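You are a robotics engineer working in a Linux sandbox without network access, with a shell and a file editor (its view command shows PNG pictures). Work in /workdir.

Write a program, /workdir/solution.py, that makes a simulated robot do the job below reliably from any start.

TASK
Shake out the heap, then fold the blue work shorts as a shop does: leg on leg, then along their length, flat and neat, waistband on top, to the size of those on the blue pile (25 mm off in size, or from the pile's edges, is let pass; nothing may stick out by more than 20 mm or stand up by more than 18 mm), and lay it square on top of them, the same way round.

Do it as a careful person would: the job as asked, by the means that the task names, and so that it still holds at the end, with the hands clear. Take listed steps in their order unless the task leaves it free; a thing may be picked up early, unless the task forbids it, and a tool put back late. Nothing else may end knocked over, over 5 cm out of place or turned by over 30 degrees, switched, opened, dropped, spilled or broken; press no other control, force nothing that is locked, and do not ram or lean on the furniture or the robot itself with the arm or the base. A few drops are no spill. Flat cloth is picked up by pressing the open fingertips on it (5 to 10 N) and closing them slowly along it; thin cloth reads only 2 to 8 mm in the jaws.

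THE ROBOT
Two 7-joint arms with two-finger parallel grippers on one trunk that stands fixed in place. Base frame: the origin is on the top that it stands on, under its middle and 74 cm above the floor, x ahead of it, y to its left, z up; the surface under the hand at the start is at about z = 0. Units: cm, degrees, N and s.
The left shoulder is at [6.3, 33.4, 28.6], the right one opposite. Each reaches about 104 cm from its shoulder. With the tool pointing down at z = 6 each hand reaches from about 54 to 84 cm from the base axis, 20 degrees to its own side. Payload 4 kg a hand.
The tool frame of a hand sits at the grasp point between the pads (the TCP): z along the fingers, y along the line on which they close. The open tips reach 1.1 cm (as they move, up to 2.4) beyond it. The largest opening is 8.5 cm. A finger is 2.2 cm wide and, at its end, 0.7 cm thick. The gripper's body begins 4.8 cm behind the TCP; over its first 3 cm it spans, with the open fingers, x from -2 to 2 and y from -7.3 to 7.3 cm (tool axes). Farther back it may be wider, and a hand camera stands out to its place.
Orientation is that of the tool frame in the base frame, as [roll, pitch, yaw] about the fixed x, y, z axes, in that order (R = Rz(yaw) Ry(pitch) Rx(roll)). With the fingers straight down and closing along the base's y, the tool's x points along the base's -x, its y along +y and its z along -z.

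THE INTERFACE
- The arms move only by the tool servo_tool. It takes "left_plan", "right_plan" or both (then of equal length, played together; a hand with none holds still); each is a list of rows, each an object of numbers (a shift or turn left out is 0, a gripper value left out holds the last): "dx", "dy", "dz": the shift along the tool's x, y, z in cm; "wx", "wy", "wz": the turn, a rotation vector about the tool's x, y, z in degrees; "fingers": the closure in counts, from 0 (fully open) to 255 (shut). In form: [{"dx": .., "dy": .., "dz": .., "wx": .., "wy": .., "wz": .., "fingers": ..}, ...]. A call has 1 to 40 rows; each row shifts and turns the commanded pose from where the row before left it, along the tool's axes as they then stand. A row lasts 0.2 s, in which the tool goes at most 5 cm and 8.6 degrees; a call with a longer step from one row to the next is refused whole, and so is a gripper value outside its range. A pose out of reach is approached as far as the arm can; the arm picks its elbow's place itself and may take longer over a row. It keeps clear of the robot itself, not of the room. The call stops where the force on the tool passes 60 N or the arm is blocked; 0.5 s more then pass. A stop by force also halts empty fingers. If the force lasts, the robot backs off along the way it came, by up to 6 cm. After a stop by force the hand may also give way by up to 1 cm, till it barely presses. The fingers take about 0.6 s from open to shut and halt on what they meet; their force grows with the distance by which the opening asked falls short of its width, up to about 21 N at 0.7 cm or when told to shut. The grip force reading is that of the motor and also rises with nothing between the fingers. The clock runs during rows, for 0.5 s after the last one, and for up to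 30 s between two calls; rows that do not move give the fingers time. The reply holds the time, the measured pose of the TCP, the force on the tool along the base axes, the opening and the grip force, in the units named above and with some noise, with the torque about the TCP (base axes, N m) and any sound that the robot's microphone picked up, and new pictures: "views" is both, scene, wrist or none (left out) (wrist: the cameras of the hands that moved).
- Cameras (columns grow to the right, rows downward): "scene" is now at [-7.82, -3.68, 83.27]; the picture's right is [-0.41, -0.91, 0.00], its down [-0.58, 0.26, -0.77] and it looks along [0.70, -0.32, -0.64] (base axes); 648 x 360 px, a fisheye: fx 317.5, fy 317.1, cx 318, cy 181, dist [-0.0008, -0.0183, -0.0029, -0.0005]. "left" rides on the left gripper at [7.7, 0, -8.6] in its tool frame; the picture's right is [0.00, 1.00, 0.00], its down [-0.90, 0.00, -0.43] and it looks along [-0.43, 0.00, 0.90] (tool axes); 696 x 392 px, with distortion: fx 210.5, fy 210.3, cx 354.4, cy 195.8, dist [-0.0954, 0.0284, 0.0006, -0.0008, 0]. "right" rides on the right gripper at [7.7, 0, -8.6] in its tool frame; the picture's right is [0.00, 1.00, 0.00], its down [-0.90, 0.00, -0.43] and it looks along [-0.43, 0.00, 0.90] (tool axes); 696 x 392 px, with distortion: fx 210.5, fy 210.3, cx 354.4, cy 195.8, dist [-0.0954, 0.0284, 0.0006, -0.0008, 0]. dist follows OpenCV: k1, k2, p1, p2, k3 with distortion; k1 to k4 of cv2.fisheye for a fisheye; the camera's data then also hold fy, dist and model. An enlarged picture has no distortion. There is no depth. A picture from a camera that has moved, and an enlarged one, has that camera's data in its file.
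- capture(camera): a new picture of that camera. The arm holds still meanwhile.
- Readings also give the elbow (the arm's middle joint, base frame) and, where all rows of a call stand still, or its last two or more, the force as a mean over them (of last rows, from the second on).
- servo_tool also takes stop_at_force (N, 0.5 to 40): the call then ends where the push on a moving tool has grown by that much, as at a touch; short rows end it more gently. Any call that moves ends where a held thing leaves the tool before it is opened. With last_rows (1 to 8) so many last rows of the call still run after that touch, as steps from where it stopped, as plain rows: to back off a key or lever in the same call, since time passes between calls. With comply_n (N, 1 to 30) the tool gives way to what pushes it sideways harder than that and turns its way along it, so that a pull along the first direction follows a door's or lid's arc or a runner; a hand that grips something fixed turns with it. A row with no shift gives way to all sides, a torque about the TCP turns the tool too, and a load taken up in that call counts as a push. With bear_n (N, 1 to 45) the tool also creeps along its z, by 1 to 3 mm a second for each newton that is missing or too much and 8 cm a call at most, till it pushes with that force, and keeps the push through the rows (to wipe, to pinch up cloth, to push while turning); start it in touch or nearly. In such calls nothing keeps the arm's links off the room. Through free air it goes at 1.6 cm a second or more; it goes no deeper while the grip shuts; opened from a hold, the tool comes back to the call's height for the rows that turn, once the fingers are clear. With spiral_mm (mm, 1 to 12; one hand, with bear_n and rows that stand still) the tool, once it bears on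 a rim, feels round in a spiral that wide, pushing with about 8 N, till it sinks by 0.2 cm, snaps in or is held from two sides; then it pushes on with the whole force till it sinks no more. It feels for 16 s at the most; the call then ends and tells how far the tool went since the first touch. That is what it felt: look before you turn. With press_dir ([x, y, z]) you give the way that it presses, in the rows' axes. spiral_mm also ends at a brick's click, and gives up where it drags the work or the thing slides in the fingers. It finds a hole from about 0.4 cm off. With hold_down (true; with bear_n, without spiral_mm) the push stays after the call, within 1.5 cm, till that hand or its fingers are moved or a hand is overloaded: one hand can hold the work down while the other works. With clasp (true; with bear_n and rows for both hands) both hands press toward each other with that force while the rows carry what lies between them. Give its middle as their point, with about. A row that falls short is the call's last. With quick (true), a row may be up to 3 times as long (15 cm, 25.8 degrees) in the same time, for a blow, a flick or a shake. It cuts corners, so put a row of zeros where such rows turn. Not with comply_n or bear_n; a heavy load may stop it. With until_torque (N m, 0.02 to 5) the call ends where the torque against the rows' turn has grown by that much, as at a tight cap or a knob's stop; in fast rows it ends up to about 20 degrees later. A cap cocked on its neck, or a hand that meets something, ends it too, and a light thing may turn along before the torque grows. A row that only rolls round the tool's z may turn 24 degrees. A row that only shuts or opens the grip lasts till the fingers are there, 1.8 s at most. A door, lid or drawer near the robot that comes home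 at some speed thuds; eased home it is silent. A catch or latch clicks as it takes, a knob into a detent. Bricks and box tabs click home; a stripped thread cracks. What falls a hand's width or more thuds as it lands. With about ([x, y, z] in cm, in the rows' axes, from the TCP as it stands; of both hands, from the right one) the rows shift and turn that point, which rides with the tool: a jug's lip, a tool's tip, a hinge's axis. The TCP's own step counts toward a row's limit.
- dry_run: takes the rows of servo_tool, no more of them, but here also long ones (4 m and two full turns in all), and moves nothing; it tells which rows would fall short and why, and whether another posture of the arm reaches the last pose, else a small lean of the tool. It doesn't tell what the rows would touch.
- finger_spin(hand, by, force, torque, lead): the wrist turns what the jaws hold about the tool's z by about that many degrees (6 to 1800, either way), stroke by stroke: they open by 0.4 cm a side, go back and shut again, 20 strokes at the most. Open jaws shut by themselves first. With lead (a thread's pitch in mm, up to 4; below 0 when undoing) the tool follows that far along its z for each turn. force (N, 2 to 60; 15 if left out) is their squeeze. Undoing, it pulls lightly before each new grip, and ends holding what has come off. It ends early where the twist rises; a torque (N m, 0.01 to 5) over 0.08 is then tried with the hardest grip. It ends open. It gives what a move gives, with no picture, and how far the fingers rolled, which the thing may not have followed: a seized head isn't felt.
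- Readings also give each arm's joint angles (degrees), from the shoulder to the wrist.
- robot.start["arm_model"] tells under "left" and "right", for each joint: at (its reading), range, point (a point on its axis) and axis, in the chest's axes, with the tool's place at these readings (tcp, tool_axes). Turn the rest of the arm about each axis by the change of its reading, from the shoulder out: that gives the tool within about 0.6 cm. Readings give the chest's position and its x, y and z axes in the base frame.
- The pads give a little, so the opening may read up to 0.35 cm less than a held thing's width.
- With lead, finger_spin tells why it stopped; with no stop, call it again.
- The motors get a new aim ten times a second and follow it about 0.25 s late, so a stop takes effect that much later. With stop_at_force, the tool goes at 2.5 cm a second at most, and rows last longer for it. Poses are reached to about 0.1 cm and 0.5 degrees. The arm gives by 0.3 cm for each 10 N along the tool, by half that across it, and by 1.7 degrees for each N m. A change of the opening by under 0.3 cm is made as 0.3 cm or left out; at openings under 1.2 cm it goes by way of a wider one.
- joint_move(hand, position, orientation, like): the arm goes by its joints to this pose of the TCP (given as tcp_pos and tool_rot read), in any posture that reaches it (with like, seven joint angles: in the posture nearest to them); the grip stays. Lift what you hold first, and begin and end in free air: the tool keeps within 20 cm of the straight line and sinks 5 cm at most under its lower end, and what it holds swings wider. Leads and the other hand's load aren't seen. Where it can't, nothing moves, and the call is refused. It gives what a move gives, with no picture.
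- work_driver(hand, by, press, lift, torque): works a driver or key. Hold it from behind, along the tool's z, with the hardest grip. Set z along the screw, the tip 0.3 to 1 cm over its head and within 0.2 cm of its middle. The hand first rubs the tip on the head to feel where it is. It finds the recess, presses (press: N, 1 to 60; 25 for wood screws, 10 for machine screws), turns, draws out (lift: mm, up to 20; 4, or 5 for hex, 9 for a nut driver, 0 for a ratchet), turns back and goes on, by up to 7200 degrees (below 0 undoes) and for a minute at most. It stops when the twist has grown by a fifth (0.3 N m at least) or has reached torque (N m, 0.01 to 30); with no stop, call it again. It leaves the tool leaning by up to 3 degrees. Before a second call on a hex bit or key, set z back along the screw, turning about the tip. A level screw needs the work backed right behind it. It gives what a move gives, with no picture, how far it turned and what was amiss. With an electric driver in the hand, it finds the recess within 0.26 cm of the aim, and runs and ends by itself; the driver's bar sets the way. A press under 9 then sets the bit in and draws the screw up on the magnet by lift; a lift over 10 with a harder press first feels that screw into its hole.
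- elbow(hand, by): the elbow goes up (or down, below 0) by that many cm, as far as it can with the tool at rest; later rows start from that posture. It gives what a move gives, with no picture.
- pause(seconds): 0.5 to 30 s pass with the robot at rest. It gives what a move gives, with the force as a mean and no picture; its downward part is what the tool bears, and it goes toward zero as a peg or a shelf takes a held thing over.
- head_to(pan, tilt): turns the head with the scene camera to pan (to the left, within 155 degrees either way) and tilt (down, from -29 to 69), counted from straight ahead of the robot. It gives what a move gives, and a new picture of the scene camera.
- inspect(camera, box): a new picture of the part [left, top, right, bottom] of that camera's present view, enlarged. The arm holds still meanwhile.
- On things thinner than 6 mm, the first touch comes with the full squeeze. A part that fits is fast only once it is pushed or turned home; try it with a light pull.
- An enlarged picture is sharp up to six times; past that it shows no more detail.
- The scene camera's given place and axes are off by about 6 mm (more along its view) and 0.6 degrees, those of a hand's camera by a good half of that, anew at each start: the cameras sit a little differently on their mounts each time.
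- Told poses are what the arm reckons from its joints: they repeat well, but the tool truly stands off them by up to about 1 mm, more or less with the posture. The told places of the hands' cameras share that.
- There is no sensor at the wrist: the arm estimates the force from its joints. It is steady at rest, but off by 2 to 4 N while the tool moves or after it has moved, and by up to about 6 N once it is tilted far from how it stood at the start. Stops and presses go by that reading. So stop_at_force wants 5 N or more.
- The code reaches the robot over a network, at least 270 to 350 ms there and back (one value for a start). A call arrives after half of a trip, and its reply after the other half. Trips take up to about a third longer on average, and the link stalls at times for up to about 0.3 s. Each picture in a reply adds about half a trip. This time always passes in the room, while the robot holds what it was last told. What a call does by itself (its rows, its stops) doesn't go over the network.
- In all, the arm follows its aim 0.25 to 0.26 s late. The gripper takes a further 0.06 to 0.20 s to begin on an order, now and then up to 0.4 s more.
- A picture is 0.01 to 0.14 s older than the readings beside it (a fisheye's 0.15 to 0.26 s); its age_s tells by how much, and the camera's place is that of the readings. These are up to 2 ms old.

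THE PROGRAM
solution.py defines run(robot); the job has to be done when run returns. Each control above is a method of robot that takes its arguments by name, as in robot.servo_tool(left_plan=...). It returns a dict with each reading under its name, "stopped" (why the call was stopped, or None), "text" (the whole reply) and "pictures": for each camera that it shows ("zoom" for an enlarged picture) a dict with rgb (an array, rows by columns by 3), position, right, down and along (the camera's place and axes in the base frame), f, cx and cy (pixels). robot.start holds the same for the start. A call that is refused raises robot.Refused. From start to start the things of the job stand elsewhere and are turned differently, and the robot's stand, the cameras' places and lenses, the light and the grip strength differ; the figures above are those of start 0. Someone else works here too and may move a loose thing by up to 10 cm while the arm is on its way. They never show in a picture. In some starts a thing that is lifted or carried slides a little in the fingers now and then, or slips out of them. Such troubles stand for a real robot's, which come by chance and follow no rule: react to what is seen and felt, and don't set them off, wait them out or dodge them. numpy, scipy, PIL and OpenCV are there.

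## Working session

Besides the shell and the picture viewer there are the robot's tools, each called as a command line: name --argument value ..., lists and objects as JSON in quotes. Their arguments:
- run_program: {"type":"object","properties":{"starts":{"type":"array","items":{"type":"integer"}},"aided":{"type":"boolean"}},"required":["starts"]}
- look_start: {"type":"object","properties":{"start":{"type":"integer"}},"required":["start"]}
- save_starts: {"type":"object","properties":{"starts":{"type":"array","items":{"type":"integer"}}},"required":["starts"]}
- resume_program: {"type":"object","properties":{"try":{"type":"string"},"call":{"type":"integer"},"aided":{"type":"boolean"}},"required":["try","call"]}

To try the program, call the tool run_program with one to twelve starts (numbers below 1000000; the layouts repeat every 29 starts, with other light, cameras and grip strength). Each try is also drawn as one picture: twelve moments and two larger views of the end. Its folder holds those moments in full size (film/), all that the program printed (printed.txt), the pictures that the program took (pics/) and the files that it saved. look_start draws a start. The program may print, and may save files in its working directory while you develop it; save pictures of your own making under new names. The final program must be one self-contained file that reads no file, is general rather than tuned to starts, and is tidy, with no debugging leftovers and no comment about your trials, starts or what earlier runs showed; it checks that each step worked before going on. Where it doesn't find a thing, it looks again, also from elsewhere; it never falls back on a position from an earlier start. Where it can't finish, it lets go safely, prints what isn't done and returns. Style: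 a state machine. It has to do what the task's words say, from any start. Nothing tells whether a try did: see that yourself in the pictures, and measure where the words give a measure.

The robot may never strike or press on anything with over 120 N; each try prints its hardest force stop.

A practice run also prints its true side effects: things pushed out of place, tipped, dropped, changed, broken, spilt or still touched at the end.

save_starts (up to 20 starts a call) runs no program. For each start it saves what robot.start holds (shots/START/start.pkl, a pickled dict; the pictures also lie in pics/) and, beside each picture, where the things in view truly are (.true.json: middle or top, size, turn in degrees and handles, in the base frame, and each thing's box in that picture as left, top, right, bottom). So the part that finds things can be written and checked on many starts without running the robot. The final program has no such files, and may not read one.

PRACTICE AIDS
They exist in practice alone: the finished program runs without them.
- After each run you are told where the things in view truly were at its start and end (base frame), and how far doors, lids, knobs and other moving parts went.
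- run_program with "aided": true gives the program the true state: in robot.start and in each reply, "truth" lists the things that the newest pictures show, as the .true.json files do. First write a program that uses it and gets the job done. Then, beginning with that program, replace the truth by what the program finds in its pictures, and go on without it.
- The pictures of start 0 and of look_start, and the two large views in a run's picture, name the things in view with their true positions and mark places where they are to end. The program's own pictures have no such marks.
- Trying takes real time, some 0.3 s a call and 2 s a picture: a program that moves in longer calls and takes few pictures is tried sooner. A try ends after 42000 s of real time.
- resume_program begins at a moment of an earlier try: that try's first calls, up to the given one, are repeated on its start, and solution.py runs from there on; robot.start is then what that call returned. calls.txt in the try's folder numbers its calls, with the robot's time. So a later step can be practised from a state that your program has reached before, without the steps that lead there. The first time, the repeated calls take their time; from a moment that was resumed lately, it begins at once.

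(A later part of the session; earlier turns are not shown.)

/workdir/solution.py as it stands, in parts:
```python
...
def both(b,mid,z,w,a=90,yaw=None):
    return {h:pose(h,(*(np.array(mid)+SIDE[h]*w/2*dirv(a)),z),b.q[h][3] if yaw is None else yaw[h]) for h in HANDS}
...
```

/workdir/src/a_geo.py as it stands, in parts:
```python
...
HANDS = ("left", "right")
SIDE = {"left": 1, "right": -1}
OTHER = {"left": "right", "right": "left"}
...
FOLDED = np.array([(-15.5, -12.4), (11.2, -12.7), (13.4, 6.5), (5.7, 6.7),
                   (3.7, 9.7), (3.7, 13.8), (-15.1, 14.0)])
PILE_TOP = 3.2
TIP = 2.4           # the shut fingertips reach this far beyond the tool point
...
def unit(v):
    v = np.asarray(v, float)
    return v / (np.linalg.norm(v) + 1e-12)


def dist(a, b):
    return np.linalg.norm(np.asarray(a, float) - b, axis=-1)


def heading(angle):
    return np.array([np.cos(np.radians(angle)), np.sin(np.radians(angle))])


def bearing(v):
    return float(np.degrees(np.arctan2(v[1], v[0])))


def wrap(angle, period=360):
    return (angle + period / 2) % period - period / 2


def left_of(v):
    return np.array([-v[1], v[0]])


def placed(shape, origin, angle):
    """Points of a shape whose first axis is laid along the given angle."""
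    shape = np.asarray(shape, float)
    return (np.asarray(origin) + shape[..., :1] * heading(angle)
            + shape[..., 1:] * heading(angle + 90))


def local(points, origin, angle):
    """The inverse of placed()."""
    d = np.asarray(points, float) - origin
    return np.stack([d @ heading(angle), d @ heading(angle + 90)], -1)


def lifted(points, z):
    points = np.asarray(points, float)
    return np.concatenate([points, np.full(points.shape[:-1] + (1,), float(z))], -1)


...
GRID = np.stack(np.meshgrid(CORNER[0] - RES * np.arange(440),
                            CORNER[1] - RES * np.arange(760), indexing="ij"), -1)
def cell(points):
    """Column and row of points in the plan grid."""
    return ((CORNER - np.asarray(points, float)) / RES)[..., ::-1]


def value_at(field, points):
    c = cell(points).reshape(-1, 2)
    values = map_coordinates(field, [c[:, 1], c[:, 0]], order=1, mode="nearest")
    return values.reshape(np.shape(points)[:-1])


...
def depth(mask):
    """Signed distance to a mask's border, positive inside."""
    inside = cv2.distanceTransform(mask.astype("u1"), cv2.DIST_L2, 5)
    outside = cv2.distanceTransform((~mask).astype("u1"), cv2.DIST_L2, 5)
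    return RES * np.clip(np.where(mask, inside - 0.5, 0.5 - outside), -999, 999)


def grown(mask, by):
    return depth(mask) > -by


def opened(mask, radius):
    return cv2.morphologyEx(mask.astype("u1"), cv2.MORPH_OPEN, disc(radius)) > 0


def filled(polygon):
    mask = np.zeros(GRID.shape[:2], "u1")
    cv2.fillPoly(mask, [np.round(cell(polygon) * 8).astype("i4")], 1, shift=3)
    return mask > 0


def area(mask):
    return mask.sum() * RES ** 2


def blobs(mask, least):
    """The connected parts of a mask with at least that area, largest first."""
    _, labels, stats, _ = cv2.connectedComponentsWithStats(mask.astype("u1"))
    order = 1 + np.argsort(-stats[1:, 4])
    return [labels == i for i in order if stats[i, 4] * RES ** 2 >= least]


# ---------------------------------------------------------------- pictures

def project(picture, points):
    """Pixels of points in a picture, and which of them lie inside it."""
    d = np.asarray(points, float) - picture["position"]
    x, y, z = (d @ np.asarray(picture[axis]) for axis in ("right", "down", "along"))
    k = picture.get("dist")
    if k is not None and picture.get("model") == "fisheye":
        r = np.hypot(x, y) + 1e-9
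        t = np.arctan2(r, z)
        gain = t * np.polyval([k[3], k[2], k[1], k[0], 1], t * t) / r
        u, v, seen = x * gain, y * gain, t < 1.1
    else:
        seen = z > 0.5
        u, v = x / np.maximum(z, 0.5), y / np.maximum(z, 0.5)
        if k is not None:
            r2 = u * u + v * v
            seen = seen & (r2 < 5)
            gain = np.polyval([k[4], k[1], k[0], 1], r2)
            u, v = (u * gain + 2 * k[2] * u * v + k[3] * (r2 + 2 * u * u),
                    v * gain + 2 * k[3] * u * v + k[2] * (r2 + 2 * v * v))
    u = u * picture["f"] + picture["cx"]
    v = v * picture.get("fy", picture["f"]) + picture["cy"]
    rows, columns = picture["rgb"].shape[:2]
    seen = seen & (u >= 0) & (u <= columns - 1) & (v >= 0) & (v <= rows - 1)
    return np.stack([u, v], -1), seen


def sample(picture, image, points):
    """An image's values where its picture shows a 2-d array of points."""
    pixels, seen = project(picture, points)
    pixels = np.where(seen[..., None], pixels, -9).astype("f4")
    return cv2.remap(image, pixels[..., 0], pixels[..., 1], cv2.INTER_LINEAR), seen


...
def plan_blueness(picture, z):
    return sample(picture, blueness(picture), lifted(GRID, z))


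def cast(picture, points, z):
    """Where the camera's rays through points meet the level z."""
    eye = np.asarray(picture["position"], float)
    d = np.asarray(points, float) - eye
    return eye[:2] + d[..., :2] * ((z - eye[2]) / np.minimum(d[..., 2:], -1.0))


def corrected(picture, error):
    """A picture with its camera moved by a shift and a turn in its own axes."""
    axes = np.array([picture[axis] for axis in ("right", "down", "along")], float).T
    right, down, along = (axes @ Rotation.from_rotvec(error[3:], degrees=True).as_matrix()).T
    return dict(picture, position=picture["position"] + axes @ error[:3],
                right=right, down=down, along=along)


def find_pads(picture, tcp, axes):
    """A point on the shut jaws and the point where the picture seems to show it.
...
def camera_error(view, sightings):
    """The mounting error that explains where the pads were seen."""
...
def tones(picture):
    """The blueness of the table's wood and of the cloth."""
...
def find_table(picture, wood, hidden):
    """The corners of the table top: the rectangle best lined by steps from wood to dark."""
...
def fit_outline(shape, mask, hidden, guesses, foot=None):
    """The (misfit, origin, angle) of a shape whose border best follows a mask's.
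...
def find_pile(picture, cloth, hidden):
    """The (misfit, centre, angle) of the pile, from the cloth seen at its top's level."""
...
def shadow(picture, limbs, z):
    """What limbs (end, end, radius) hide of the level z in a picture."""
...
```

View /workdir/dev/m.png

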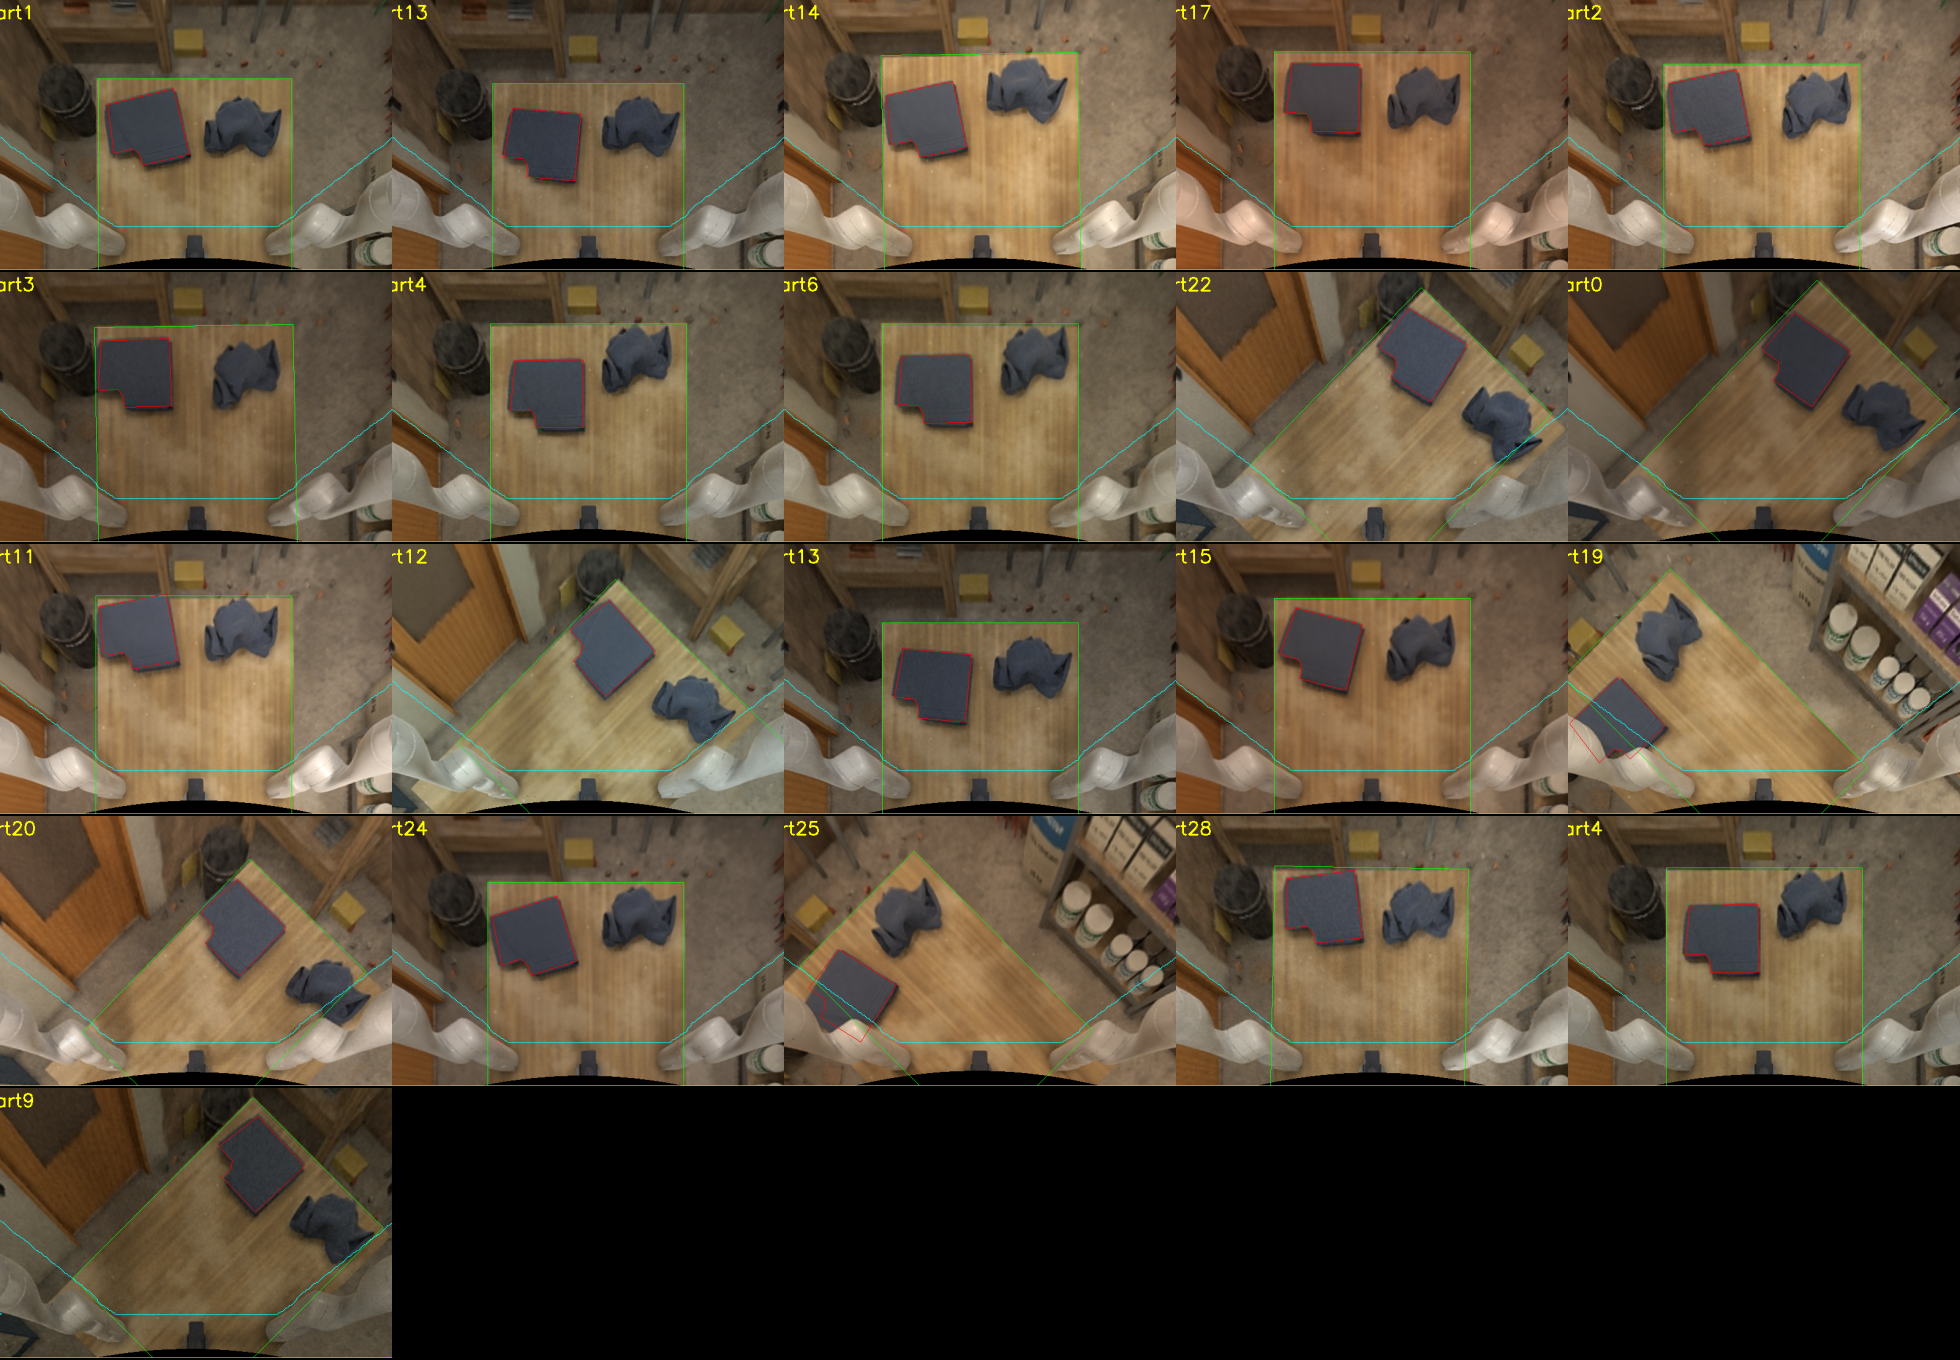

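```bash
cd /workdir; cat > src/b_arms.py <<'E'


# ---------------------------------------------------------------- arms
#
# A pose is [x, y, z, yaw, lean_x, lean_y]: the place of the shut fingertips, the
# side on which the hand's camera stands, and where the fingers point off the plumb.

UPPER_ARM, FOREARM, HAND = 42.1, 31.4, 33.4
DOWN = np.diag([1.0, -1.0, -1.0])


def shoulder(hand):
    return np.array([6.0, 33.0 * SIDE[hand], 28.6])


def tool_axes(pose):
    lean = Rotation.from_rotvec([pose[5], -pose[4], 0], degrees=True)
    return (lean * Rotation.from_euler("z", pose[3], degrees=True)).as_matrix() @ DOWN


def strain(hand, tip, leans):
    """How far the arm is from being at ease with its tips there, for each lean."""
    size = np.linalg.norm(leans, axis=-1, keepdims=True) + 1e-9
    axis = np.concatenate([np.sin(np.radians(size)) * leans / size, -np.cos(np.radians(size))], -1)
    wrist = tip - HAND * axis - shoulder(hand)
    span, out = np.linalg.norm(wrist, axis=-1), np.linalg.norm(wrist[..., :2], axis=-1)
    cosine = (FOREARM ** 2 + span ** 2 - UPPER_ARM ** 2) / (2 * FOREARM * span)
    slope = np.arctan2(wrist[..., 2], out) - np.arccos(np.clip(cosine, -1, 1))
    along = (np.cos(slope) * (wrist[..., :2] * axis[..., :2]).sum(-1) / out
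             + np.sin(slope) * axis[..., 2])
    bend = np.degrees(np.arccos(np.clip(along, -1, 1)))
    return np.maximum.reduce([0 * span, span - 70.5, 32 - span, 15 - out, (bend - 106) / 2])


def eased(hand, pose, way=None):
    """The pose with the least added lean, along a given way or else the arm's, that is at ease."""
    pose = np.array(pose, float)
    if way is None:
        way = unit(pose[:2] - shoulder(hand)[:2])
    amounts = np.arange(-60, 101.0)
    leans = pose[4:] + amounts[:, None] * way
    pose[4:] = leans[np.argmin(100 * strain(hand, pose[:3], leans) + abs(amounts))]
    return pose


def aloft(hand, xy, z, yaw):
    return eased(hand, np.r_[xy, z, yaw, 0, 0])


def level(hand, xy, z, yaw):
    """A pose with both fingertips at the height z, leaning no more than the reach needs."""
    pose = eased(hand, np.r_[xy, z, yaw, 0, 0], heading(yaw))
    if np.hypot(*pose[4:]) > 50:
        pose = aloft(hand, xy, z, yaw)
    pose[2] += 1.1 * np.sin(np.radians(np.hypot(*pose[4:])))
    return pose


def raised(pose, by):
    return pose + [0, 0, by, 0, 0, 0]


def shifted(pose, by):
    return pose + np.r_[by, 0, 0, 0, 0]


def closure(opening):
    return int(round(255 * (1 - opening / 8.5)))


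class Setback(Exception):
    """A step didn't work; the cloth has to be taken up afresh."""


class Arms:
    """The two arms, moved along poses."""

    def __init__(self, robot):
        self.robot = robot
        self.poses = {}
        self.read(robot.start)

    def read(self, reply):
        self.reply = reply
        for hand in HANDS:
            axes = self.axes(hand)
            tip = self.tcp(hand) + TIP * axes[:, 2]
            lean = np.degrees(np.arccos(np.clip(-axes[2, 2], -1, 1))) * unit(axes[:2, 2])
            yaw = bearing((tool_axes([0, 0, 0, 0, *lean]) @ DOWN).T @ axes[:, 0])
            out = bearing(tip - shoulder(hand))
            self.poses[hand] = np.r_[tip, out + wrap(yaw - out), lean]
        return reply

    def tcp(self, hand):
        return np.array(self.reply[hand + "_tcp_pos"], float)

    def axes(self, hand):
        return Rotation.from_euler("xyz", self.reply[hand + "_tool_rot"], degrees=True).as_matrix()

    def xy(self, hand):
        return self.poses[hand][:2]

    def yaw(self, hand):
        return self.poses[hand][3]

    def width(self, hand):
        return self.reply[hand + "_width"]

    def holds(self, hand):
        return 0.12 < self.width(hand) < 3.2

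    def span(self):
        return float(dist(self.poses["left"][:3], self.poses["right"][:3]))

    def limbs(self, hands=HANDS):
        """The arms as rods (end, end, radius)."""
        rods = []
        for hand in hands:
            top, elbow = shoulder(hand), np.array(self.reply[hand + "_elbow"], float)
            tcp, axes = self.tcp(hand), self.axes(hand)
            wrist, palm = tcp - 31 * axes[:, 2], tcp - 9 * axes[:, 2]
            rods += [(top * [1, 1, 0], top, 6), (top, elbow, 7), (elbow, wrist, 6),
                     (wrist, palm, 5.5), (palm, palm + 7 * axes[:, 0], 4), (palm, tcp, 3)]
        return rods

    def rows(self, hand, poses, fingers):
        place, axes, rows = self.tcp(hand), self.axes(hand), []
        for i, pose in enumerate(poses):
            to_axes = tool_axes(pose)
            to_place = pose[:3] - TIP * to_axes[:, 2]
            turn = Rotation.from_matrix(axes.T @ to_axes).as_rotvec(degrees=True)
            row = dict(zip(("dx", "dy", "dz", "wx", "wy", "wz"),
                           map(float, np.r_[axes.T @ (to_place - place), turn])))
            if fingers is not None:
                counts = np.atleast_1d(fingers)
                row["fingers"] = int(counts[min(i, len(counts) - 1)])
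            rows.append(row)
            place, axes = to_place, to_axes
        return rows

    def play(self, paths, fingers=None, **options):
        """Runs one row for each pose. Fingers: counts for all hands, or by hand."""
        counts = fingers if isinstance(fingers, dict) else dict.fromkeys(paths, fingers)
        plans = {hand + "_plan": self.rows(hand, poses, counts.get(hand))
                 for hand, poses in paths.items()}
        return self.read(self.robot.servo_tool(**plans, **options))

    def route(self, stations, step):
        """Poses, one for each row, that lead the hands together through the stations."""
        turn = 7.5 if step < 5 else min(2.2 * step, 22)
        here = {hand: self.poses[hand] for station in stations for hand in station}
        paths = {hand: [] for hand in here}
        for station in stations:
            goal = {hand: np.asarray(station.get(hand, here[hand]), float) for hand in here}
            ts = np.linspace(0, 1, 41)
            fine = {hand: np.array([here[hand] + t * (goal[hand] - here[hand]) for t in ts])
                    for hand in here}
            for hand in here:
                fine[hand][1:-1] = [eased(hand, pose) if pose[2] > 6 else pose
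                                    for pose in fine[hand][1:-1]]
            moves = np.array([np.diff(poses, axis=0) for poses in fine.values()])
            turns = np.linalg.norm(moves[..., 3:], axis=-1)
            shifts = np.linalg.norm(moves[..., :3], axis=-1) + TIP * np.radians(turns)
            clock = np.r_[0, np.cumsum(np.maximum(shifts / step, turns / turn).max(0) + 1e-6)]
            ticks = np.linspace(0, clock[-1], int(np.ceil(clock[-1])) + 1)[1:]
            for hand in here:
                paths[hand] += list(np.stack([np.interp(ticks, clock, c) for c in fine[hand].T], -1))
            here = goal
        return paths

    def move(self, *stations, step=9.0, fingers=None):
        """Moves through stations, each a pose by hand, at step cm a row."""
        paths = self.route(stations, step)
        for first in range(0, len(next(iter(paths.values()))), 40):
            part = {hand: poses[first:first + 40] for hand, poses in paths.items()}
            reply = self.play(part, fingers, quick=step > 5 or first > 0)
            if reply["stopped"]:
                raise Setback("a move was stopped: " + str(reply["stopped"]))
        for hand in paths:  #DEV
            if dist(paths[hand][-1][:3], self.poses[hand][:3]) > 0.7: log('SHORT', hand, paths[hand][-1].round(1), self.poses[hand].round(1), self.reply[hand + '_joint angles'])  #DEV

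    def rest_pose(self, hand):
        return np.array([34.0, 50.0 * SIDE[hand], 33, 0, 0, 0])

    def home(self):
        """Both arms to their rest, elbows up and wrists unwound."""
        for hand in HANDS:
            pose = self.rest_pose(hand)
            axes, out = tool_axes(pose), bearing(pose[:3] - shoulder(hand))
            self.read(self.robot.joint_move(
                hand=hand, position=(pose[:3] - TIP * axes[:, 2]).tolist(),
                orientation=Rotation.from_matrix(axes).as_euler("xyz", degrees=True).tolist(),
                like=[-SIDE[hand] * out, 10, 0, 95, 0, 75, SIDE[hand] * out]))

    def withdraw(self, hands=HANDS, fingers=None):
        """Straight up from the cloth, and out of the head camera's way."""
        up = {hand: raised(self.poses[hand], max(0, 14 - self.poses[hand][2])) for hand in hands}
        self.move({hand: raised(self.poses[hand], 2) for hand in hands}, up,
                  {hand: self.rest_pose(hand) for hand in hands}, step=12, fingers=fingers)

    def pinch(self, grips, opening, over=0.0, force=7, via=()):
        """Presses the open tips on the cloth at (place, yaw) by hand, and closes them along it."""
        low = {hand: level(hand, xy, over + 0.5, yaw) for hand, (xy, yaw) in grips.items()}
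        start = {hand: raised(self.poses[hand], max(0, 12 - self.poses[hand][2])) for hand in low}
        self.move(*via, start, {hand: raised(pose, 11) for hand, pose in low.items()},
                  {hand: raised(pose, 2.5) for hand, pose in low.items()}, low, low,
                  fingers=dict.fromkeys(low, closure(opening)))
        self.gather(low, opening, force)

    def gather(self, hands, opening, force=7):
        counts = np.r_[[closure(opening)] * 4, np.linspace(closure(opening), 255, 7)[1:]]
        self.play({hand: [self.poses[hand]] * len(counts) for hand in hands}, counts,
                  bear_n=force, press_dir=None if True else 0)
        note('pinch')  #DEV

    def unpinch(self, slides, opening, force=4):
        """The reverse of a pinch: presses lightly and opens, each hand sliding as told."""
        shares = np.r_[0, 0, 0, np.linspace(0, 1, 5)[1:], 1]
        counts = np.r_[255, 255, 255, np.linspace(closure(1.0), closure(opening), 5)[1:], closure(opening)]
        self.play({hand: [shifted(self.poses[hand], share * slide) for share in shares]
                   for hand, slide in slides.items()}, counts, bear_n=force)
        note('unpinch')  #DEV

    def shake(self, hands, stroke=10):
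        self.play({hand: [raised(self.poses[hand], -stroke), self.poses[hand]] * 2 + [self.poses[hand]] * 2
                   for hand in hands}, quick=True)

    def stretch(self, most):
        """Draws the hands apart till the cloth is taut, and tells their distance."""
        way = unit(self.xy("left") - self.xy("right")) * max(most - self.span(), 1) / 2
        rows = int(np.ceil(np.linalg.norm(way) / 1.0))
        self.play({hand: [shifted(self.poses[hand], SIDE[hand] * way * (i + 1) / rows) for i in range(rows)]
                   for hand in HANDS}, stop_at_force=6)
        note('taut %.1f' % self.span())  #DEV
        return self.span()
E
sed -i 's/bear_n=force, press_dir=None if True else 0)/bear_n=force)/' src/b_arms.py
cat > src/c_eye.py <<'E'


# ---------------------------------------------------------------- seeing

class View:
    """One picture seen from above: where it shows cloth, and what it can't show."""

    def __init__(self, picture, tone, limbs, z):
        self.picture = picture
        blue, seen = plan_blueness(picture, z)
        post = (GRID[..., 0] < 12) & (abs(GRID[..., 1]) < 40)
        self.hidden = ~seen | post | shadow(picture, limbs, z)
        self.blue = opened((blue > tone - 0.075) & (blue < tone + 0.1) & ~self.hidden, 0.5)
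        self.cloth = grown(opened(self.blue & (blue > tone - 0.04), 0.5), 1.0) & self.blue


class Eye:
    """The head camera, and what it has found of the table and the pile."""

    def __init__(self, robot, arms):
        self.robot, self.arms = robot, arms
        self.error = np.zeros(6)
        self.pile = None

    def aim(self, pan, tilt):
        self.wide = self.arms.read(self.robot.head_to(pan=pan, tilt=tilt))["pictures"]["scene"]

    def enlarged(self, points):
        pixels, _ = project(self.wide, np.asarray(points, float))
        size = self.wide["rgb"].shape[1::-1]
        box = np.r_[np.clip(pixels.min(0), 0, np.subtract(size, 20)), np.clip(pixels.max(0), 20, size)]
        reply = self.robot.inspect(camera="scene", box=[int(edge) for edge in box])
        seen_truth(reply)  #DEV
        return reply["pictures"]["zoom"]

    def calibrate(self):
        """Finds how the head camera sits, by looking at the shut jaws in known places."""
        sightings = []
        for x, y, z in ((34, 15, 12), (54, 24, 16)):
            poses = {}
            for hand in HANDS:
                tip = np.array([x, y * SIDE[hand], z], float)
                away = unit((tip - self.wide["position"])[:2])
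                poses[hand] = np.r_[tip, bearing(away), -25 * away]
            self.arms.move(poses, poses, poses, fingers=255)
            for hand in HANDS:
                close = self.enlarged(poses[hand][:3] + 7 * np.r_[np.eye(3), -np.eye(3)])
                sightings.append(find_pads(close, self.arms.tcp(hand), self.arms.axes(hand)))
        sightings = [pair for pair in sightings if pair is not None]
        if sightings:
            self.error = camera_error(self.wide, sightings)
        log('calib', len(sightings), self.error.round(2))  #DEV

    def survey(self):
        """Finds the table and the colour of the cloth."""
        picture = corrected(self.wide, self.error)
        wood, self.tone = tones(picture)
        hidden = View(picture, self.tone, self.arms.limbs(), 0).hidden
        self.table = filled(find_table(picture, wood, hidden))
        self.open_table = depth(self.table & ~hidden)

    def view(self, points=None, z=0.5):
        """A new view of the given places, or of the whole table."""
        if points is None:
            picture = self.robot.capture(camera="scene")["pictures"]["scene"]
        else:
            picture = self.enlarged(lifted(points, 0))
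        return View(corrected(picture, self.error), self.tone, self.arms.limbs(), z)

    def around(self, points, margin, z=0.5):
        points = np.reshape(points, (-1, 1, 2)) + margin * np.r_[np.eye(2), -np.eye(2)]
        return self.view(points.reshape(-1, 2), z)

    def on_table(self, mask, least):
        return [part for part in blobs(mask, least) if area(part & self.table) > 0.3 * area(part)]

    def set_pile(self, centre, angle):
        self.pile = centre, angle
        shape = placed(FOLDED, centre, angle)
        self.pile_mask = grown(filled(shape) | filled(cast(self.wide, lifted(shape, PILE_TOP), 0)), 1.8)
        self.off_pile = -depth(self.pile_mask)
        self.room = np.minimum(self.open_table, self.off_pile)

    def shorts(self, view):
        """The shorts in a view: the largest piece of cloth beside the pile."""
        parts = self.on_table(opened(view.cloth & ~self.pile_mask, 0.75), 25)
        if not parts:
            raise Setback("the shorts aren't in sight")
        return binary_fill_holes(grown(parts[0], 1.0) & view.cloth & ~self.pile_mask)


def farthest(mask, way, near=None, within=16):
    """The point of a mask that lies farthest in a direction."""
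    points = GRID[mask]
    if near is not None:
        points = points[dist(points, near) < within]
    if len(points) < 20:
        raise Setback("a corner isn't where it should be")
    reach = points @ unit(way)
    return points[reach > reach.max() - 0.3].mean(0)


def seam_grip(mask, corner, other, hand):
    """The place and yaw for a pleat across the seam that runs from a corner toward the other.

    Seen from the waist, which the right hand takes, the cloth lies right of the seam.
    """
    along = unit(other - corner)
    inward = SIDE[hand] * left_of(along)
    points = GRID[mask] - corner
    run, offset = points @ along, points @ inward
    steps = np.arange(2.5, 9.1, 0.5)
    rim = [offset[(abs(run - s) < 0.3) & (abs(offset) < 1 + 0.7 * s)] for s in steps]
    rim = np.array([(s, part.min()) for s, part in zip(steps, rim) if len(part)])
    if len(rim) < 6:
        raise Setback("the seam isn't to be seen")
    slope, start = np.polyfit(*rim.T, 1)
    inward_here = unit(inward - np.clip(slope, -0.5, 0.5) * along)
    place = corner + GRIP_ALONG * along + (start + slope * GRIP_ALONG) * inward + GRIP_IN * inward_here
    return place, bearing(inward_here)
E
cat > src/d_job.py <<'E'


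# ---------------------------------------------------------------- the job

# The shorts, leg on leg: first axis from the waist to the hems, second axis from
# the middle fold to the side seams.
HALVED = np.array([(0, 0), (0, 18), (4, 18), (26, 26.5), (45.5, 30), (45.5, 3), (26, 0)])
WAIST, HEM = HALVED[1], HALVED[4]
CROSS_FOLD = 27.3                       # from the waist
GRIP_ALONG, GRIP_IN, GRIP_OPENING = 3.6, 1.6, 5.0


def short_of(value, least):
    return np.maximum(least - value, 0)


def awkward(hand, points, near=34, far=66):
    span = dist(points, shoulder(hand)[:2])
    return short_of(span, near) + short_of(far, span)


def best_spot(cost, angles):
    """The origin and angle with the least cost(at); at(u, v) gives that point of each choice."""
    origins = np.stack(np.meshgrid(np.arange(14, 72.0), np.arange(-50, 46.0)), -1).reshape(-1, 2)
    choices = []
    for angle in angles:
        costs = cost(lambda u, v: origins + placed((u, v), (0, 0), angle), angle)
        choices.append((costs.min(), angle, costs.argmin()))
    least, angle, index = min(choices)
    log('spot', origins[index], angle, round(least, 1))  #DEV
    return origins[index], float(angle)


class Job:
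    """The states of the job. Each does one step, checks it and names the next."""

    def __init__(self, robot):
        self.robot = robot
        self.arms = Arms(robot)
        self.eye = Eye(robot, self.arms)
        self.random = np.random.default_rng(0)

    # ---- where to work

    def tight(self, points, margin):
        return short_of(value_at(self.eye.room, points), margin)

    def tail_spot(self, holder, picker):
        """Where the tail of the hanging shorts is to land, and which way they are drawn from there."""
        eye = np.asarray(self.eye.wide["position"])[:2]

        def cost(at, angle):
            tip = at(0, 0)
            behind = sum(short_of(value_at(self.eye.off_pile, eye + k * (tip - eye)), 4) for k in (1.25, 1.5))
            total = (3 * self.tight(tip, 9) + self.tight(at(10, 0), 7) + 0.5 * behind + 2 * short_of(tip[:, 0], 32)
                     + awkward(picker, tip, 38, 62) + awkward(holder, tip, 34, 55)
                     + awkward(holder, at(34, 0), 34, 66) + 0.05 * abs(angle - 75 * SIDE[holder]))
            if holder == picker:
                total += 2 * short_of(value_at(self.eye.open_table, at(34, 0)), 14)
            return total
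        return best_spot(cost, SIDE[holder] * np.arange(35, 106, 10))

    def triangle_spot(self):
        def cost(at, angle):
            return (3 * self.tight(at(0, 0), 7) + 3 * self.tight(at(41, -18), 6) + self.tight(at(8, 0), 8)
                    + self.tight(at(20, -10), 4) + 2 * short_of(at(0, 0)[:, 0], 28)
                    + awkward("left", at(0, 0)) + awkward("right", at(41, -18))
                    + awkward("left", at(41, 47), 34, 78) + 0.5 * awkward("right", at(-4, -18), 26)
                    + 0.5 * awkward("left", at(-4, 47), 26) + 0.03 * abs(angle))
        return best_spot(cost, np.arange(-50, 41, 5))

    def spread_spot(self):
        def cost(at, angle):
            return (3 * self.tight(at(0, 0), 7) + 3 * self.tight(at(21.5, -34), 7) + self.tight(at(8, -2), 7)
                    + self.tight(at(11, -17), 4) + 2 * short_of(at(0, 0)[:, 0], 29)
                    + awkward("left", at(0, 0)) + awkward("right", at(21.5, -34))
                    + 0.5 * awkward("left", at(45, 12), 34, 80) + 0.5 * awkward("right", at(45, -25), 34, 80)
                    + 0.5 * awkward("right", at(-3, -25), 24) + 0.5 * awkward("left", at(-3, 12), 24)
                    + short_of(at(-3, -25)[:, 0], 22) + 0.03 * abs(angle))
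        return best_spot(cost, np.arange(-50, 41, 5))

    def halved_spot(self):
        def cost(at, angle):
            return (4 * short_of(value_at(self.eye.open_table, at(0, 0)), 2) + 4 * self.tight(at(*WAIST), 3)
                    + 3 * self.tight(at(*HEM), 4) + 3 * self.tight(at(CROSS_FOLD, 0), 5)
                    + 2 * self.tight(at(0, 0), 1) + self.tight(at(12, 0), 2)
                    + 0.5 * self.tight(at(45, 3), 1) + 0.5 * self.tight(at(45, 16), 1)
                    + 3 * short_of(at(*HEM)[:, 0], 19) + 3 * short_of(at(CROSS_FOLD, 26)[:, 0], 21)
                    + 0.6 * awkward("right", at(3.5, 17), 32) + 2 * awkward("right", at(3.5, 17), 22)
                    + 0.6 * awkward("left", at(42, 28), 32) + 2 * awkward("left", at(42, 28), 22)
                    + 0.3 * short_of(90, angle) + 0.05 * abs(angle - 80))
        return best_spot(cost, np.arange(50, 106, 5))

    # ---- moves with both hands

    def pair(self, middle, z, span, angle, yaws=None, make=aloft):
        """Poses for two hands abreast, facing along an angle."""
        return {hand: make(hand, placed((0, SIDE[hand] * span / 2), middle, angle), z,
                           angle + (yaws or {}).get(hand, 0)) for hand in HANDS}

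    def lift(self, z, hands=HANDS):
        return {hand: eased(hand, raised(self.arms.poses[hand], max(0, z - self.arms.poses[hand][2])))
                for hand in hands}

    def check_hold(self, hands=HANDS):
        for hand in hands:
            if not self.arms.holds(hand):
                raise Setback("the %s hand has lost the cloth" % hand)

    def hang_taut(self, middle, z, angle, least, most):
        """Lifts the cloth between the hands, draws it taut and shakes it out."""
        arms = self.arms
        span = min(arms.span(), least)
        arms.move(self.lift(20), self.pair(middle, z, span, angle), step=8)
        self.check_hold()
        span = arms.stretch(most + 4) - 0.6
        self.check_hold()
        if not least < span < most:
            raise Setback("the hands hold the wrong places, %.0f cm apart" % span)
        arms.move(self.pair(middle, z, span, angle))
        arms.shake(HANDS)
        return span

    # ---- states

    def look_round(self):
        arms, eye = self.arms, self.eye
        arms.home()
        eye.aim(0, 52)
        eye.survey()
        eye.calibrate()
        arms.withdraw(fingers=0)
        eye.survey()
        view = eye.view(z=PILE_TOP)
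        fit = find_pile(view.picture, sum(eye.on_table(view.cloth, 150)) > 0, view.hidden)
        log('pile', fit)  #DEV
        eye.set_pile(*fit[1:])
        return self.take_heap

    def take_heap(self):
        arms, eye = self.arms, self.eye
        view = eye.view(z=2)
        mask = eye.shorts(view)
        inner = depth(mask)
        spots = GRID[(inner > min(3, 0.7 * inner.max())) & (eye.open_table > 3)]
        spot = spots[self.random.integers(len(spots))]
        hand = "right" if awkward("right", spot) < awkward("left", spot) + 3 else "left"
        show('heap', view, mask, [spot])  #DEV
        arms.pinch({hand: (spot, bearing(spot - shoulder(hand)[:2]))}, 8.5, over=0.5, force=5)
        self.check_hold([hand])
        self.holder = hand
        return self.take_hem

    def take_tail(self, picker):
        """Hangs the shorts from one hand, shakes them, trails them and pinches their lowest point."""
        arms, eye, holder = self.arms, self.eye, self.holder
        tip, angle = self.tail_spot(holder, picker)
        yaw, top = bearing(tip - shoulder(holder)[:2]), 80
        other = OTHER[holder]
        arms.move(self.lift(30, [holder]), {holder: aloft(holder, tip, top, yaw), other: arms.rest_pose(other)},
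                  step=8)
        arms.shake([holder])
        self.check_hold([holder])
        camera = np.asarray(eye.wide["position"], float)
        ahead = bearing(tip - camera[:2])
        view = eye.view(z=0)
        seen = local(GRID[opened(view.cloth & ~eye.pile_mask, 0.75)], camera[:2], ahead)
        seen = seen[(abs(seen[:, 1]) < 0.25 * seen[:, 0]) & (seen[:, 0] > 25), 0]
        gap = camera[2] * (1 - dist(tip, camera[:2]) / seen.min()) if len(seen) else 30
        length = top - np.clip(gap, 5, 42)
        note('hang L %.1f' % length)  #DEV
        end = placed((34, 0), tip, angle)
        arms.move({holder: aloft(holder, tip, length + 1, yaw)}, {holder: aloft(holder, end, length - 27, yaw)},
                  step=6)
        if picker == holder:
            arms.move({holder: aloft(holder, end, 12, yaw)})
            arms.withdraw([holder], fingers=0)
        view = eye.around([tip, placed((15, 0), tip, angle)], 24)
        mask = eye.shorts(view)
        point = farthest(mask, -heading(angle))
        inward = unit(GRID[mask & (dist(GRID, point) < 5)].mean(0) - point)
        spot = point + 2.5 * inward
        show('tail', view, mask, [spot])  #DEV
        if value_at(eye.open_table, spot) < 1:
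            raise Setback("the tail hangs off the table")
        out = bearing(spot - shoulder(picker)[:2])
        arms.pinch({picker: (spot, out + wrap(bearing(inward) - out, 180))}, 7.0)
        self.check_hold([picker])

    def take_hem(self):
        self.take_tail("left")
        if self.holder != "left":
            self.arms.move(self.lift(22, ["left"]))
            self.arms.play({"right": [self.arms.poses["right"]] * 2}, 0)
        self.holder = "left"
        return self.take_waist

    def take_waist(self):
        self.take_tail("right")
        return self.take_seam

    def take_seam(self):
        """Stretches the shorts from hem to far waist corner, lays them down and pinches a side seam."""
        arms, eye = self.arms, self.eye
        tip, angle = self.triangle_spot()
        span = self.hang_taut(placed((8, 12), tip, angle), 54, angle, 52, 76)

        def above(u, z):
            return self.pair(placed((u, span / 2 - 18), tip, angle), z, span - 1, angle)

        last = above(40, 6)
        last["right"] = level("right", last["right"][:2], 1.2, angle)
        arms.move(above(-4, 44), above(34, 7), last, step=6)
        self.check_hold()
        waist = arms.xy("right")
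        arms.play({hand: [arms.poses[hand]] * 2 for hand in HANDS}, closure(4))
        arms.withdraw()
        view = eye.around([tip, waist], 20)
        mask = eye.shorts(view)
        hem = farthest(mask, -heading(angle))
        waist = farthest(mask, heading(angle - 56), waist)
        self.pinch_seam(view, mask, waist, hem)
        self.swaps = 0
        return self.spread

    def seam_grips(self, mask, waist, hem):
        if not 32 < dist(waist, hem) < 53:
            raise Setback("the corners lie %.0f cm apart" % dist(waist, hem))
        return {"left": seam_grip(mask, hem, waist, "left"), "right": seam_grip(mask, waist, hem, "right")}

    def pinch_seam(self, view, mask, waist, hem):
        grips = self.seam_grips(mask, waist, hem)
        show('seam', view, mask, [waist, hem], grips)  #DEV
        self.arms.pinch(grips, GRIP_OPENING)
        self.check_hold()

    def spread(self):
        """Shakes the shorts out by one side seam and spreads them, the other seam toward the robot."""
        arms, eye = self.arms, self.eye
        tip, angle = self.spread_spot()
        span = self.hang_taut(placed((10, -6.5), tip, angle), 63, angle, 30, 47)

        def above(u, z):
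            return self.pair(placed((u, -6.5), tip, angle), z, span, angle)

        arms.move(above(-3, 59), above(46, 12), step=6)
        self.check_hold()
        view = eye.around([tip, placed((21.5, -34), tip, angle), placed((40, 0), tip, angle)], 20)
        mask = eye.shorts(view)
        hem = farthest(mask, heading(angle + 165))
        waist = farthest(mask, heading(angle - 120), placed((21.5, -34), hem, angle))
        self.free_seam = self.seam_grips(mask, waist, hem)
        show('spread', view, mask, [waist, hem], self.free_seam)  #DEV
        if self.swaps < VAR['swaps']:
            self.swaps += 1
            arms.move(above(36, 9), step=6)
            arms.play({hand: [arms.poses[hand]] * 2 for hand in HANDS}, closure(GRIP_OPENING))
            arms.pinch(self.free_seam, GRIP_OPENING)
            self.check_hold()
            return self.spread
        return self.fold_legs

    def lay_seam_down(self):
        """Lets go of a seam that is held just over the table, leaving its corners flat."""
        arms = self.arms
        slides = {hand: SIDE[hand] * heading(arms.yaw(hand) + 90) * (GRIP_OPENING - 1) / 2 for hand in HANDS}
        if VAR['press']:
            arms.unpinch(slides, GRIP_OPENING + 0.5)
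        else:
            arms.play({hand: [shifted(arms.poses[hand], s * slides[hand]) for s in (0.3, 0.6, 1, 1)] for hand in HANDS},
                      np.linspace(closure(1.0), closure(GRIP_OPENING + 0.5), 4)[1:])

    def fold_legs(self):
        """Lays the held seam on the other one and pinches both."""
        arms = self.arms
        ends = {}
        for hand, (xy, yaw) in self.free_seam.items():
            ends[hand] = level(hand, xy - SIDE[hand] * heading(yaw + 90) * (GRIP_OPENING - 1) / 2, 1.2, yaw)
        heights = {"left": 22, "right": 14}
        stations = [{hand: raised((1 - t) * arms.poses[hand] + t * ends[hand], 0) for hand in HANDS} for t in (0.3, 0.55, 0.88)]
        for station, share in zip(stations, (0.9, 1.0, 0.3)):
            for hand in HANDS:
                station[hand][2] = share * heights[hand]
        arms.move(*stations, ends, step=4.8)
        self.check_hold()
        self.lay_seam_down()
        if VAR['look']:  #DEV
            arms.withdraw(); view = self.eye.around([g[0] for g in self.free_seam.values()] + [(55, -10)], 20)  #DEV
            show('stack', view, self.eye.shorts(view), [], self.free_seam); arms.pinch(self.free_seam, GRIP_OPENING, 0.4)  #DEV
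        else:  #DEV
            arms.gather(HANDS, GRIP_OPENING + 0.5)
        self.check_hold()
        return self.lay_halved

    def lay_halved(self):
        """Hangs the shorts by both side seams, so that leg lies on leg, and lays them flat."""
        arms, eye = self.arms, self.eye
        origin, angle = self.halved_spot()
        waist, hem = placed([WAIST, HEM], origin, angle)
        facing = bearing(hem - waist) - 90
        middle = (waist + hem) / 2 + GRIP_IN * heading(facing)
        span = self.hang_taut(placed((30, 0), middle, facing), 38, facing, 30, 47)

        def above(u, z, make=aloft):
            return self.pair(placed((u, 0), middle, facing), z, span, facing, make=make)

        arms.move(above(34, 29), above(7, 3.5, level), above(0, 0.9, level), step=4.8)
        self.check_hold()
        self.lay_seam_down()
        arms.withdraw()
        view = eye.around(placed(HALVED, origin, angle), 8)
        mask = eye.shorts(view)
        fit = fit_outline(HALVED, mask, view.hidden | eye.pile_mask, [np.r_[origin, angle]])
        log('halved', fit)  #DEV
        show('halved', view, mask, [], None, placed(HALVED, *fit[1:]))  #DEV
        self.halved = mask, fit[1], fit[2]
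        return self.fold_across

    def fold_across(self):
        """Pinches both ends of the cross fold, lifts it and lays the shorts on the pile."""
        arms, eye = self.arms, self.eye
        mask, origin, angle = self.halved
        points = local(GRID[mask], origin, angle)
        line = points[abs(points[:, 0] - CROSS_FOLD) < 1.5, 1]
        opening = VAR['open']
        inset = GRIP_IN if VAR['case'] == 1 else opening / 2 + 1.0
        across = {"left": np.percentile(line, 99.5) - inset, "right": np.percentile(line, 0.5) + inset}
        turn = -90 if VAR['case'] == 1 else 0
        arms.pinch({hand: (placed((CROSS_FOLD, v), origin, angle), angle + turn) for hand, v in across.items()},
                   opening, over=0.4, force=VAR['force'])
        self.check_hold()
        centre, pile_angle = eye.pile
        facing = pile_angle - 90
        narrow = 0 if VAR['case'] == 1 else opening - 2
        span = across["left"] - across["right"] - narrow
        end = placed((-15.5 + (across["left"] + across["right"]) / 2, -13.9 + 2.0), centre, pile_angle)
        yaws = dict.fromkeys(HANDS, turn)

        def above(u, z):
            return self.pair(placed((u, 0), end, facing), PILE_TOP + z, span, facing, yaws)

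        here = (arms.xy("left") + arms.xy("right")) / 2
        arms.move(self.pair(here, 33, span, angle, yaws), step=4.8)
        side_look(self, 'hang')  #DEV
        self.check_hold()
        arms.move(above(-31, 32), above(-31, 32), above(-31, 28), above(-6, 4.5), above(0, 2.0), step=4.8)
        self.check_hold()
        note('placed')  #DEV
        arms.play({hand: [arms.poses[hand]] * 3 for hand in HANDS}, closure(4.0))
        if VAR['wipe']:
            arms.move({hand: shifted(arms.poses[hand], 6 * heading(facing)) for hand in HANDS}, step=1.5)
        arms.withdraw()
        final_look(self)  #DEV
        return None


def run(robot):
    job = Job(robot)
    begin(job)  #DEV
    state, setbacks = job.look_round, 0
    while state is not None:
        try:
            log('==', state.__name__)  #DEV
            state = state()
        except Setback as setback:
            log('SETBACK', setback); note('setback')  #DEV
            setbacks += 1
            if setbacks > 1 or job.arms.reply['time'] > 130: return
            job.arms.play({hand: [job.arms.poses[hand]] * 2 for hand in HANDS}, 0)
            job.arms.withdraw()
            state = job.take_heap
E
cat > src/z_dev.py <<'E'


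# ---- development hooks
import os, time, traceback
_D = {'n': 0, 't0': time.time(), 'truth': None, 'f': None}
def log(*a):
    _D['f'] = _D['f'] or open('log.txt', 'w'); _D['f'].write(' '.join(map(str, a)) + '\n'); _D['f'].flush()
def seen_truth(reply):
    for t in reply.get('truth') or []:
        if t['name'] == 'blue work shorts': _D['truth'] = t
def note(tag):
    L = _D['job'].arms.reply; P = _D['job'].arms.poses
    log(tag, 't', L['time'], 'cpu', round(time.time() - _D['t0']), *[f"| {h[0]} {P[h].round(1).tolist()} F{np.round(L[h+'_ft_force']).astype(int).tolist()} w{L[h+'_width']}" for h in HANDS])
def tell():
    t = _D['truth']
    if t: log('   T', t['own_corners'], 'neck', t['neck'], 'top', t['top_z'], 'open', t['lies_open'], 'box', [c[:2] for c in t['corners']])
def show(tag, view, mask, pts=(), grips=None, poly=None, z=0.5):
    _D['n'] += 1; p = view.picture; S = 2
    G = cv2.resize(GRID.astype('f4'), None, fx=S, fy=S, interpolation=cv2.INTER_LINEAR)
    im, ok = sample(p, p['rgb'], lifted(G, z)); im = np.clip(im * (125 / np.median(im[ok])), 0, 255).astype('u1')
    c = lambda q: tuple(int(v) for v in cell(q) * S + 0.5)
    if mask is not None:
        cv2.drawContours(im, [k * S for k in cv2.findContours(mask.astype('u1'), 0, 1)[0]], -1, (0, 200, 0), 1)
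    for q in pts: cv2.circle(im, c(q), 4, (255, 0, 255), 1)
    for q, yaw in (grips or {}).values():
        for s in (1, -1):
            m = q + s * 2.5 * heading(yaw + 90); cv2.line(im, c(m - 1.1 * heading(yaw)), c(m + 1.1 * heading(yaw)), (255, 255, 255), 2)
    if poly is not None: cv2.polylines(im, [np.array([c(q) for q in poly])], True, (255, 80, 80), 1)
    if _D['truth']:
        for i, q in enumerate(_D['truth']['own_corners']): cv2.circle(im, c(q[:2]), 2, (255, 0, 0) if i < 2 else (255, 255, 0), -1)
    m = mask if mask is not None and mask.any() else filled(poly)
    mid = (GRID[m].min(0) + GRID[m].max(0)) / 2; x, y = c(mid); H = 280 if tag != 'final' else 200
    im = cv2.copyMakeBorder(im, H, H, H, H, 0)[y:y + 2 * H, x:x + 2 * H]
    cv2.imwrite('v%02d_%s.jpg' % (_D['n'], tag), im[..., ::-1]); note('show ' + tag); tell()
def side_look(job, tag):
    a = job.arms; mid = (a.poses['left'][:3] + a.poses['right'][:3]) / 2 - [0, 0, 12]
    p = job.eye.enlarged(mid + 24 * np.r_[np.eye(3), -np.eye(3)]); _D['n'] += 1
    cv2.imwrite('v%02d_%s.jpg' % (_D['n'], tag), p['rgb'][..., ::-1]); note(tag); tell()
def final_look(job):
    c, a = job.eye.pile; v = job.eye.around([c], 27, z=4.5)
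    show('final', v, None, poly=placed([(-15.85, -13.9), (15.85, -13.9), (15.85, 13.9), (-15.85, 13.9)], c, a), z=4.5)
    t = _D['truth']
    if t:
        log('FINAL own', local(np.array(t['own_corners'] + [t['neck']])[:, :2], c, a).round(1).tolist(), 'z', [q[2] for q in t['own_corners']], 'top', t['top_z'])
        log('FINAL box', local(np.array(t['corners'])[:, :2], c, a).round(1).tolist())
    h = 'right'; spot = placed((-30, 0), c, a); yaw = a
    job.arms.move({h: eased(h, np.r_[spot, 10, yaw, 50 * heading(yaw)])}, fingers=0)
    p = job.robot.capture(camera=h)['pictures'][h]; _D['n'] += 1
    cv2.imwrite('v%02d_side.jpg' % _D['n'], p['rgb'][..., ::-1]); job.arms.withdraw([h])
VAR = {}
def begin(job):
    _D['job'] = job; st = int(os.getcwd().split('start')[-1]); job.random = np.random.default_rng(st)
    VAR.update(VARIANTS.get(st, VARIANTS['*'])); log('VAR', VAR)
_run = run
def run(robot):
    try: _run(robot)
    except Exception: log(traceback.format_exc()); raise
E
cat > dev/build.sh <<'E'
cd /workdir; cat src/a_geo.py src/b_arms.py src/c_eye.py src/d_job.py src/z_dev.py src/variants.py > solution.py; python3 -m py_compile solution.py
E
cat > src/variants.py <<'E'
def V(swaps, press, look, case, op, force, wipe): return dict(swaps=swaps, press=press, look=look, case=case, open=op, force=force, wipe=wipe)
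VARIANTS = {'*': V(0,1,1,1,5,7,0),
 1: V(0,1,1,1,5,7,0), 2: V(1,1,1,1,5,7,1), 3: V(0,0,1,2,5,7,0), 4: V(1,0,1,1,7,10,0), 6: V(0,1,0,2,7,10,0), 7: V(1,1,0,1,7,7,1),
 13: V(1,1,1,2,5,10,1), 14: V(0,1,0,1,5,10,1), 15: V(1,1,0,1,4,10,0), 24: V(1,1,1,1,6,7,0), 12: V(1,1,0,2,5,7,0), 20: V(0,1,1,1,5,7,1)}
E
sh dev/build.sh
```

```text
(no output)
```

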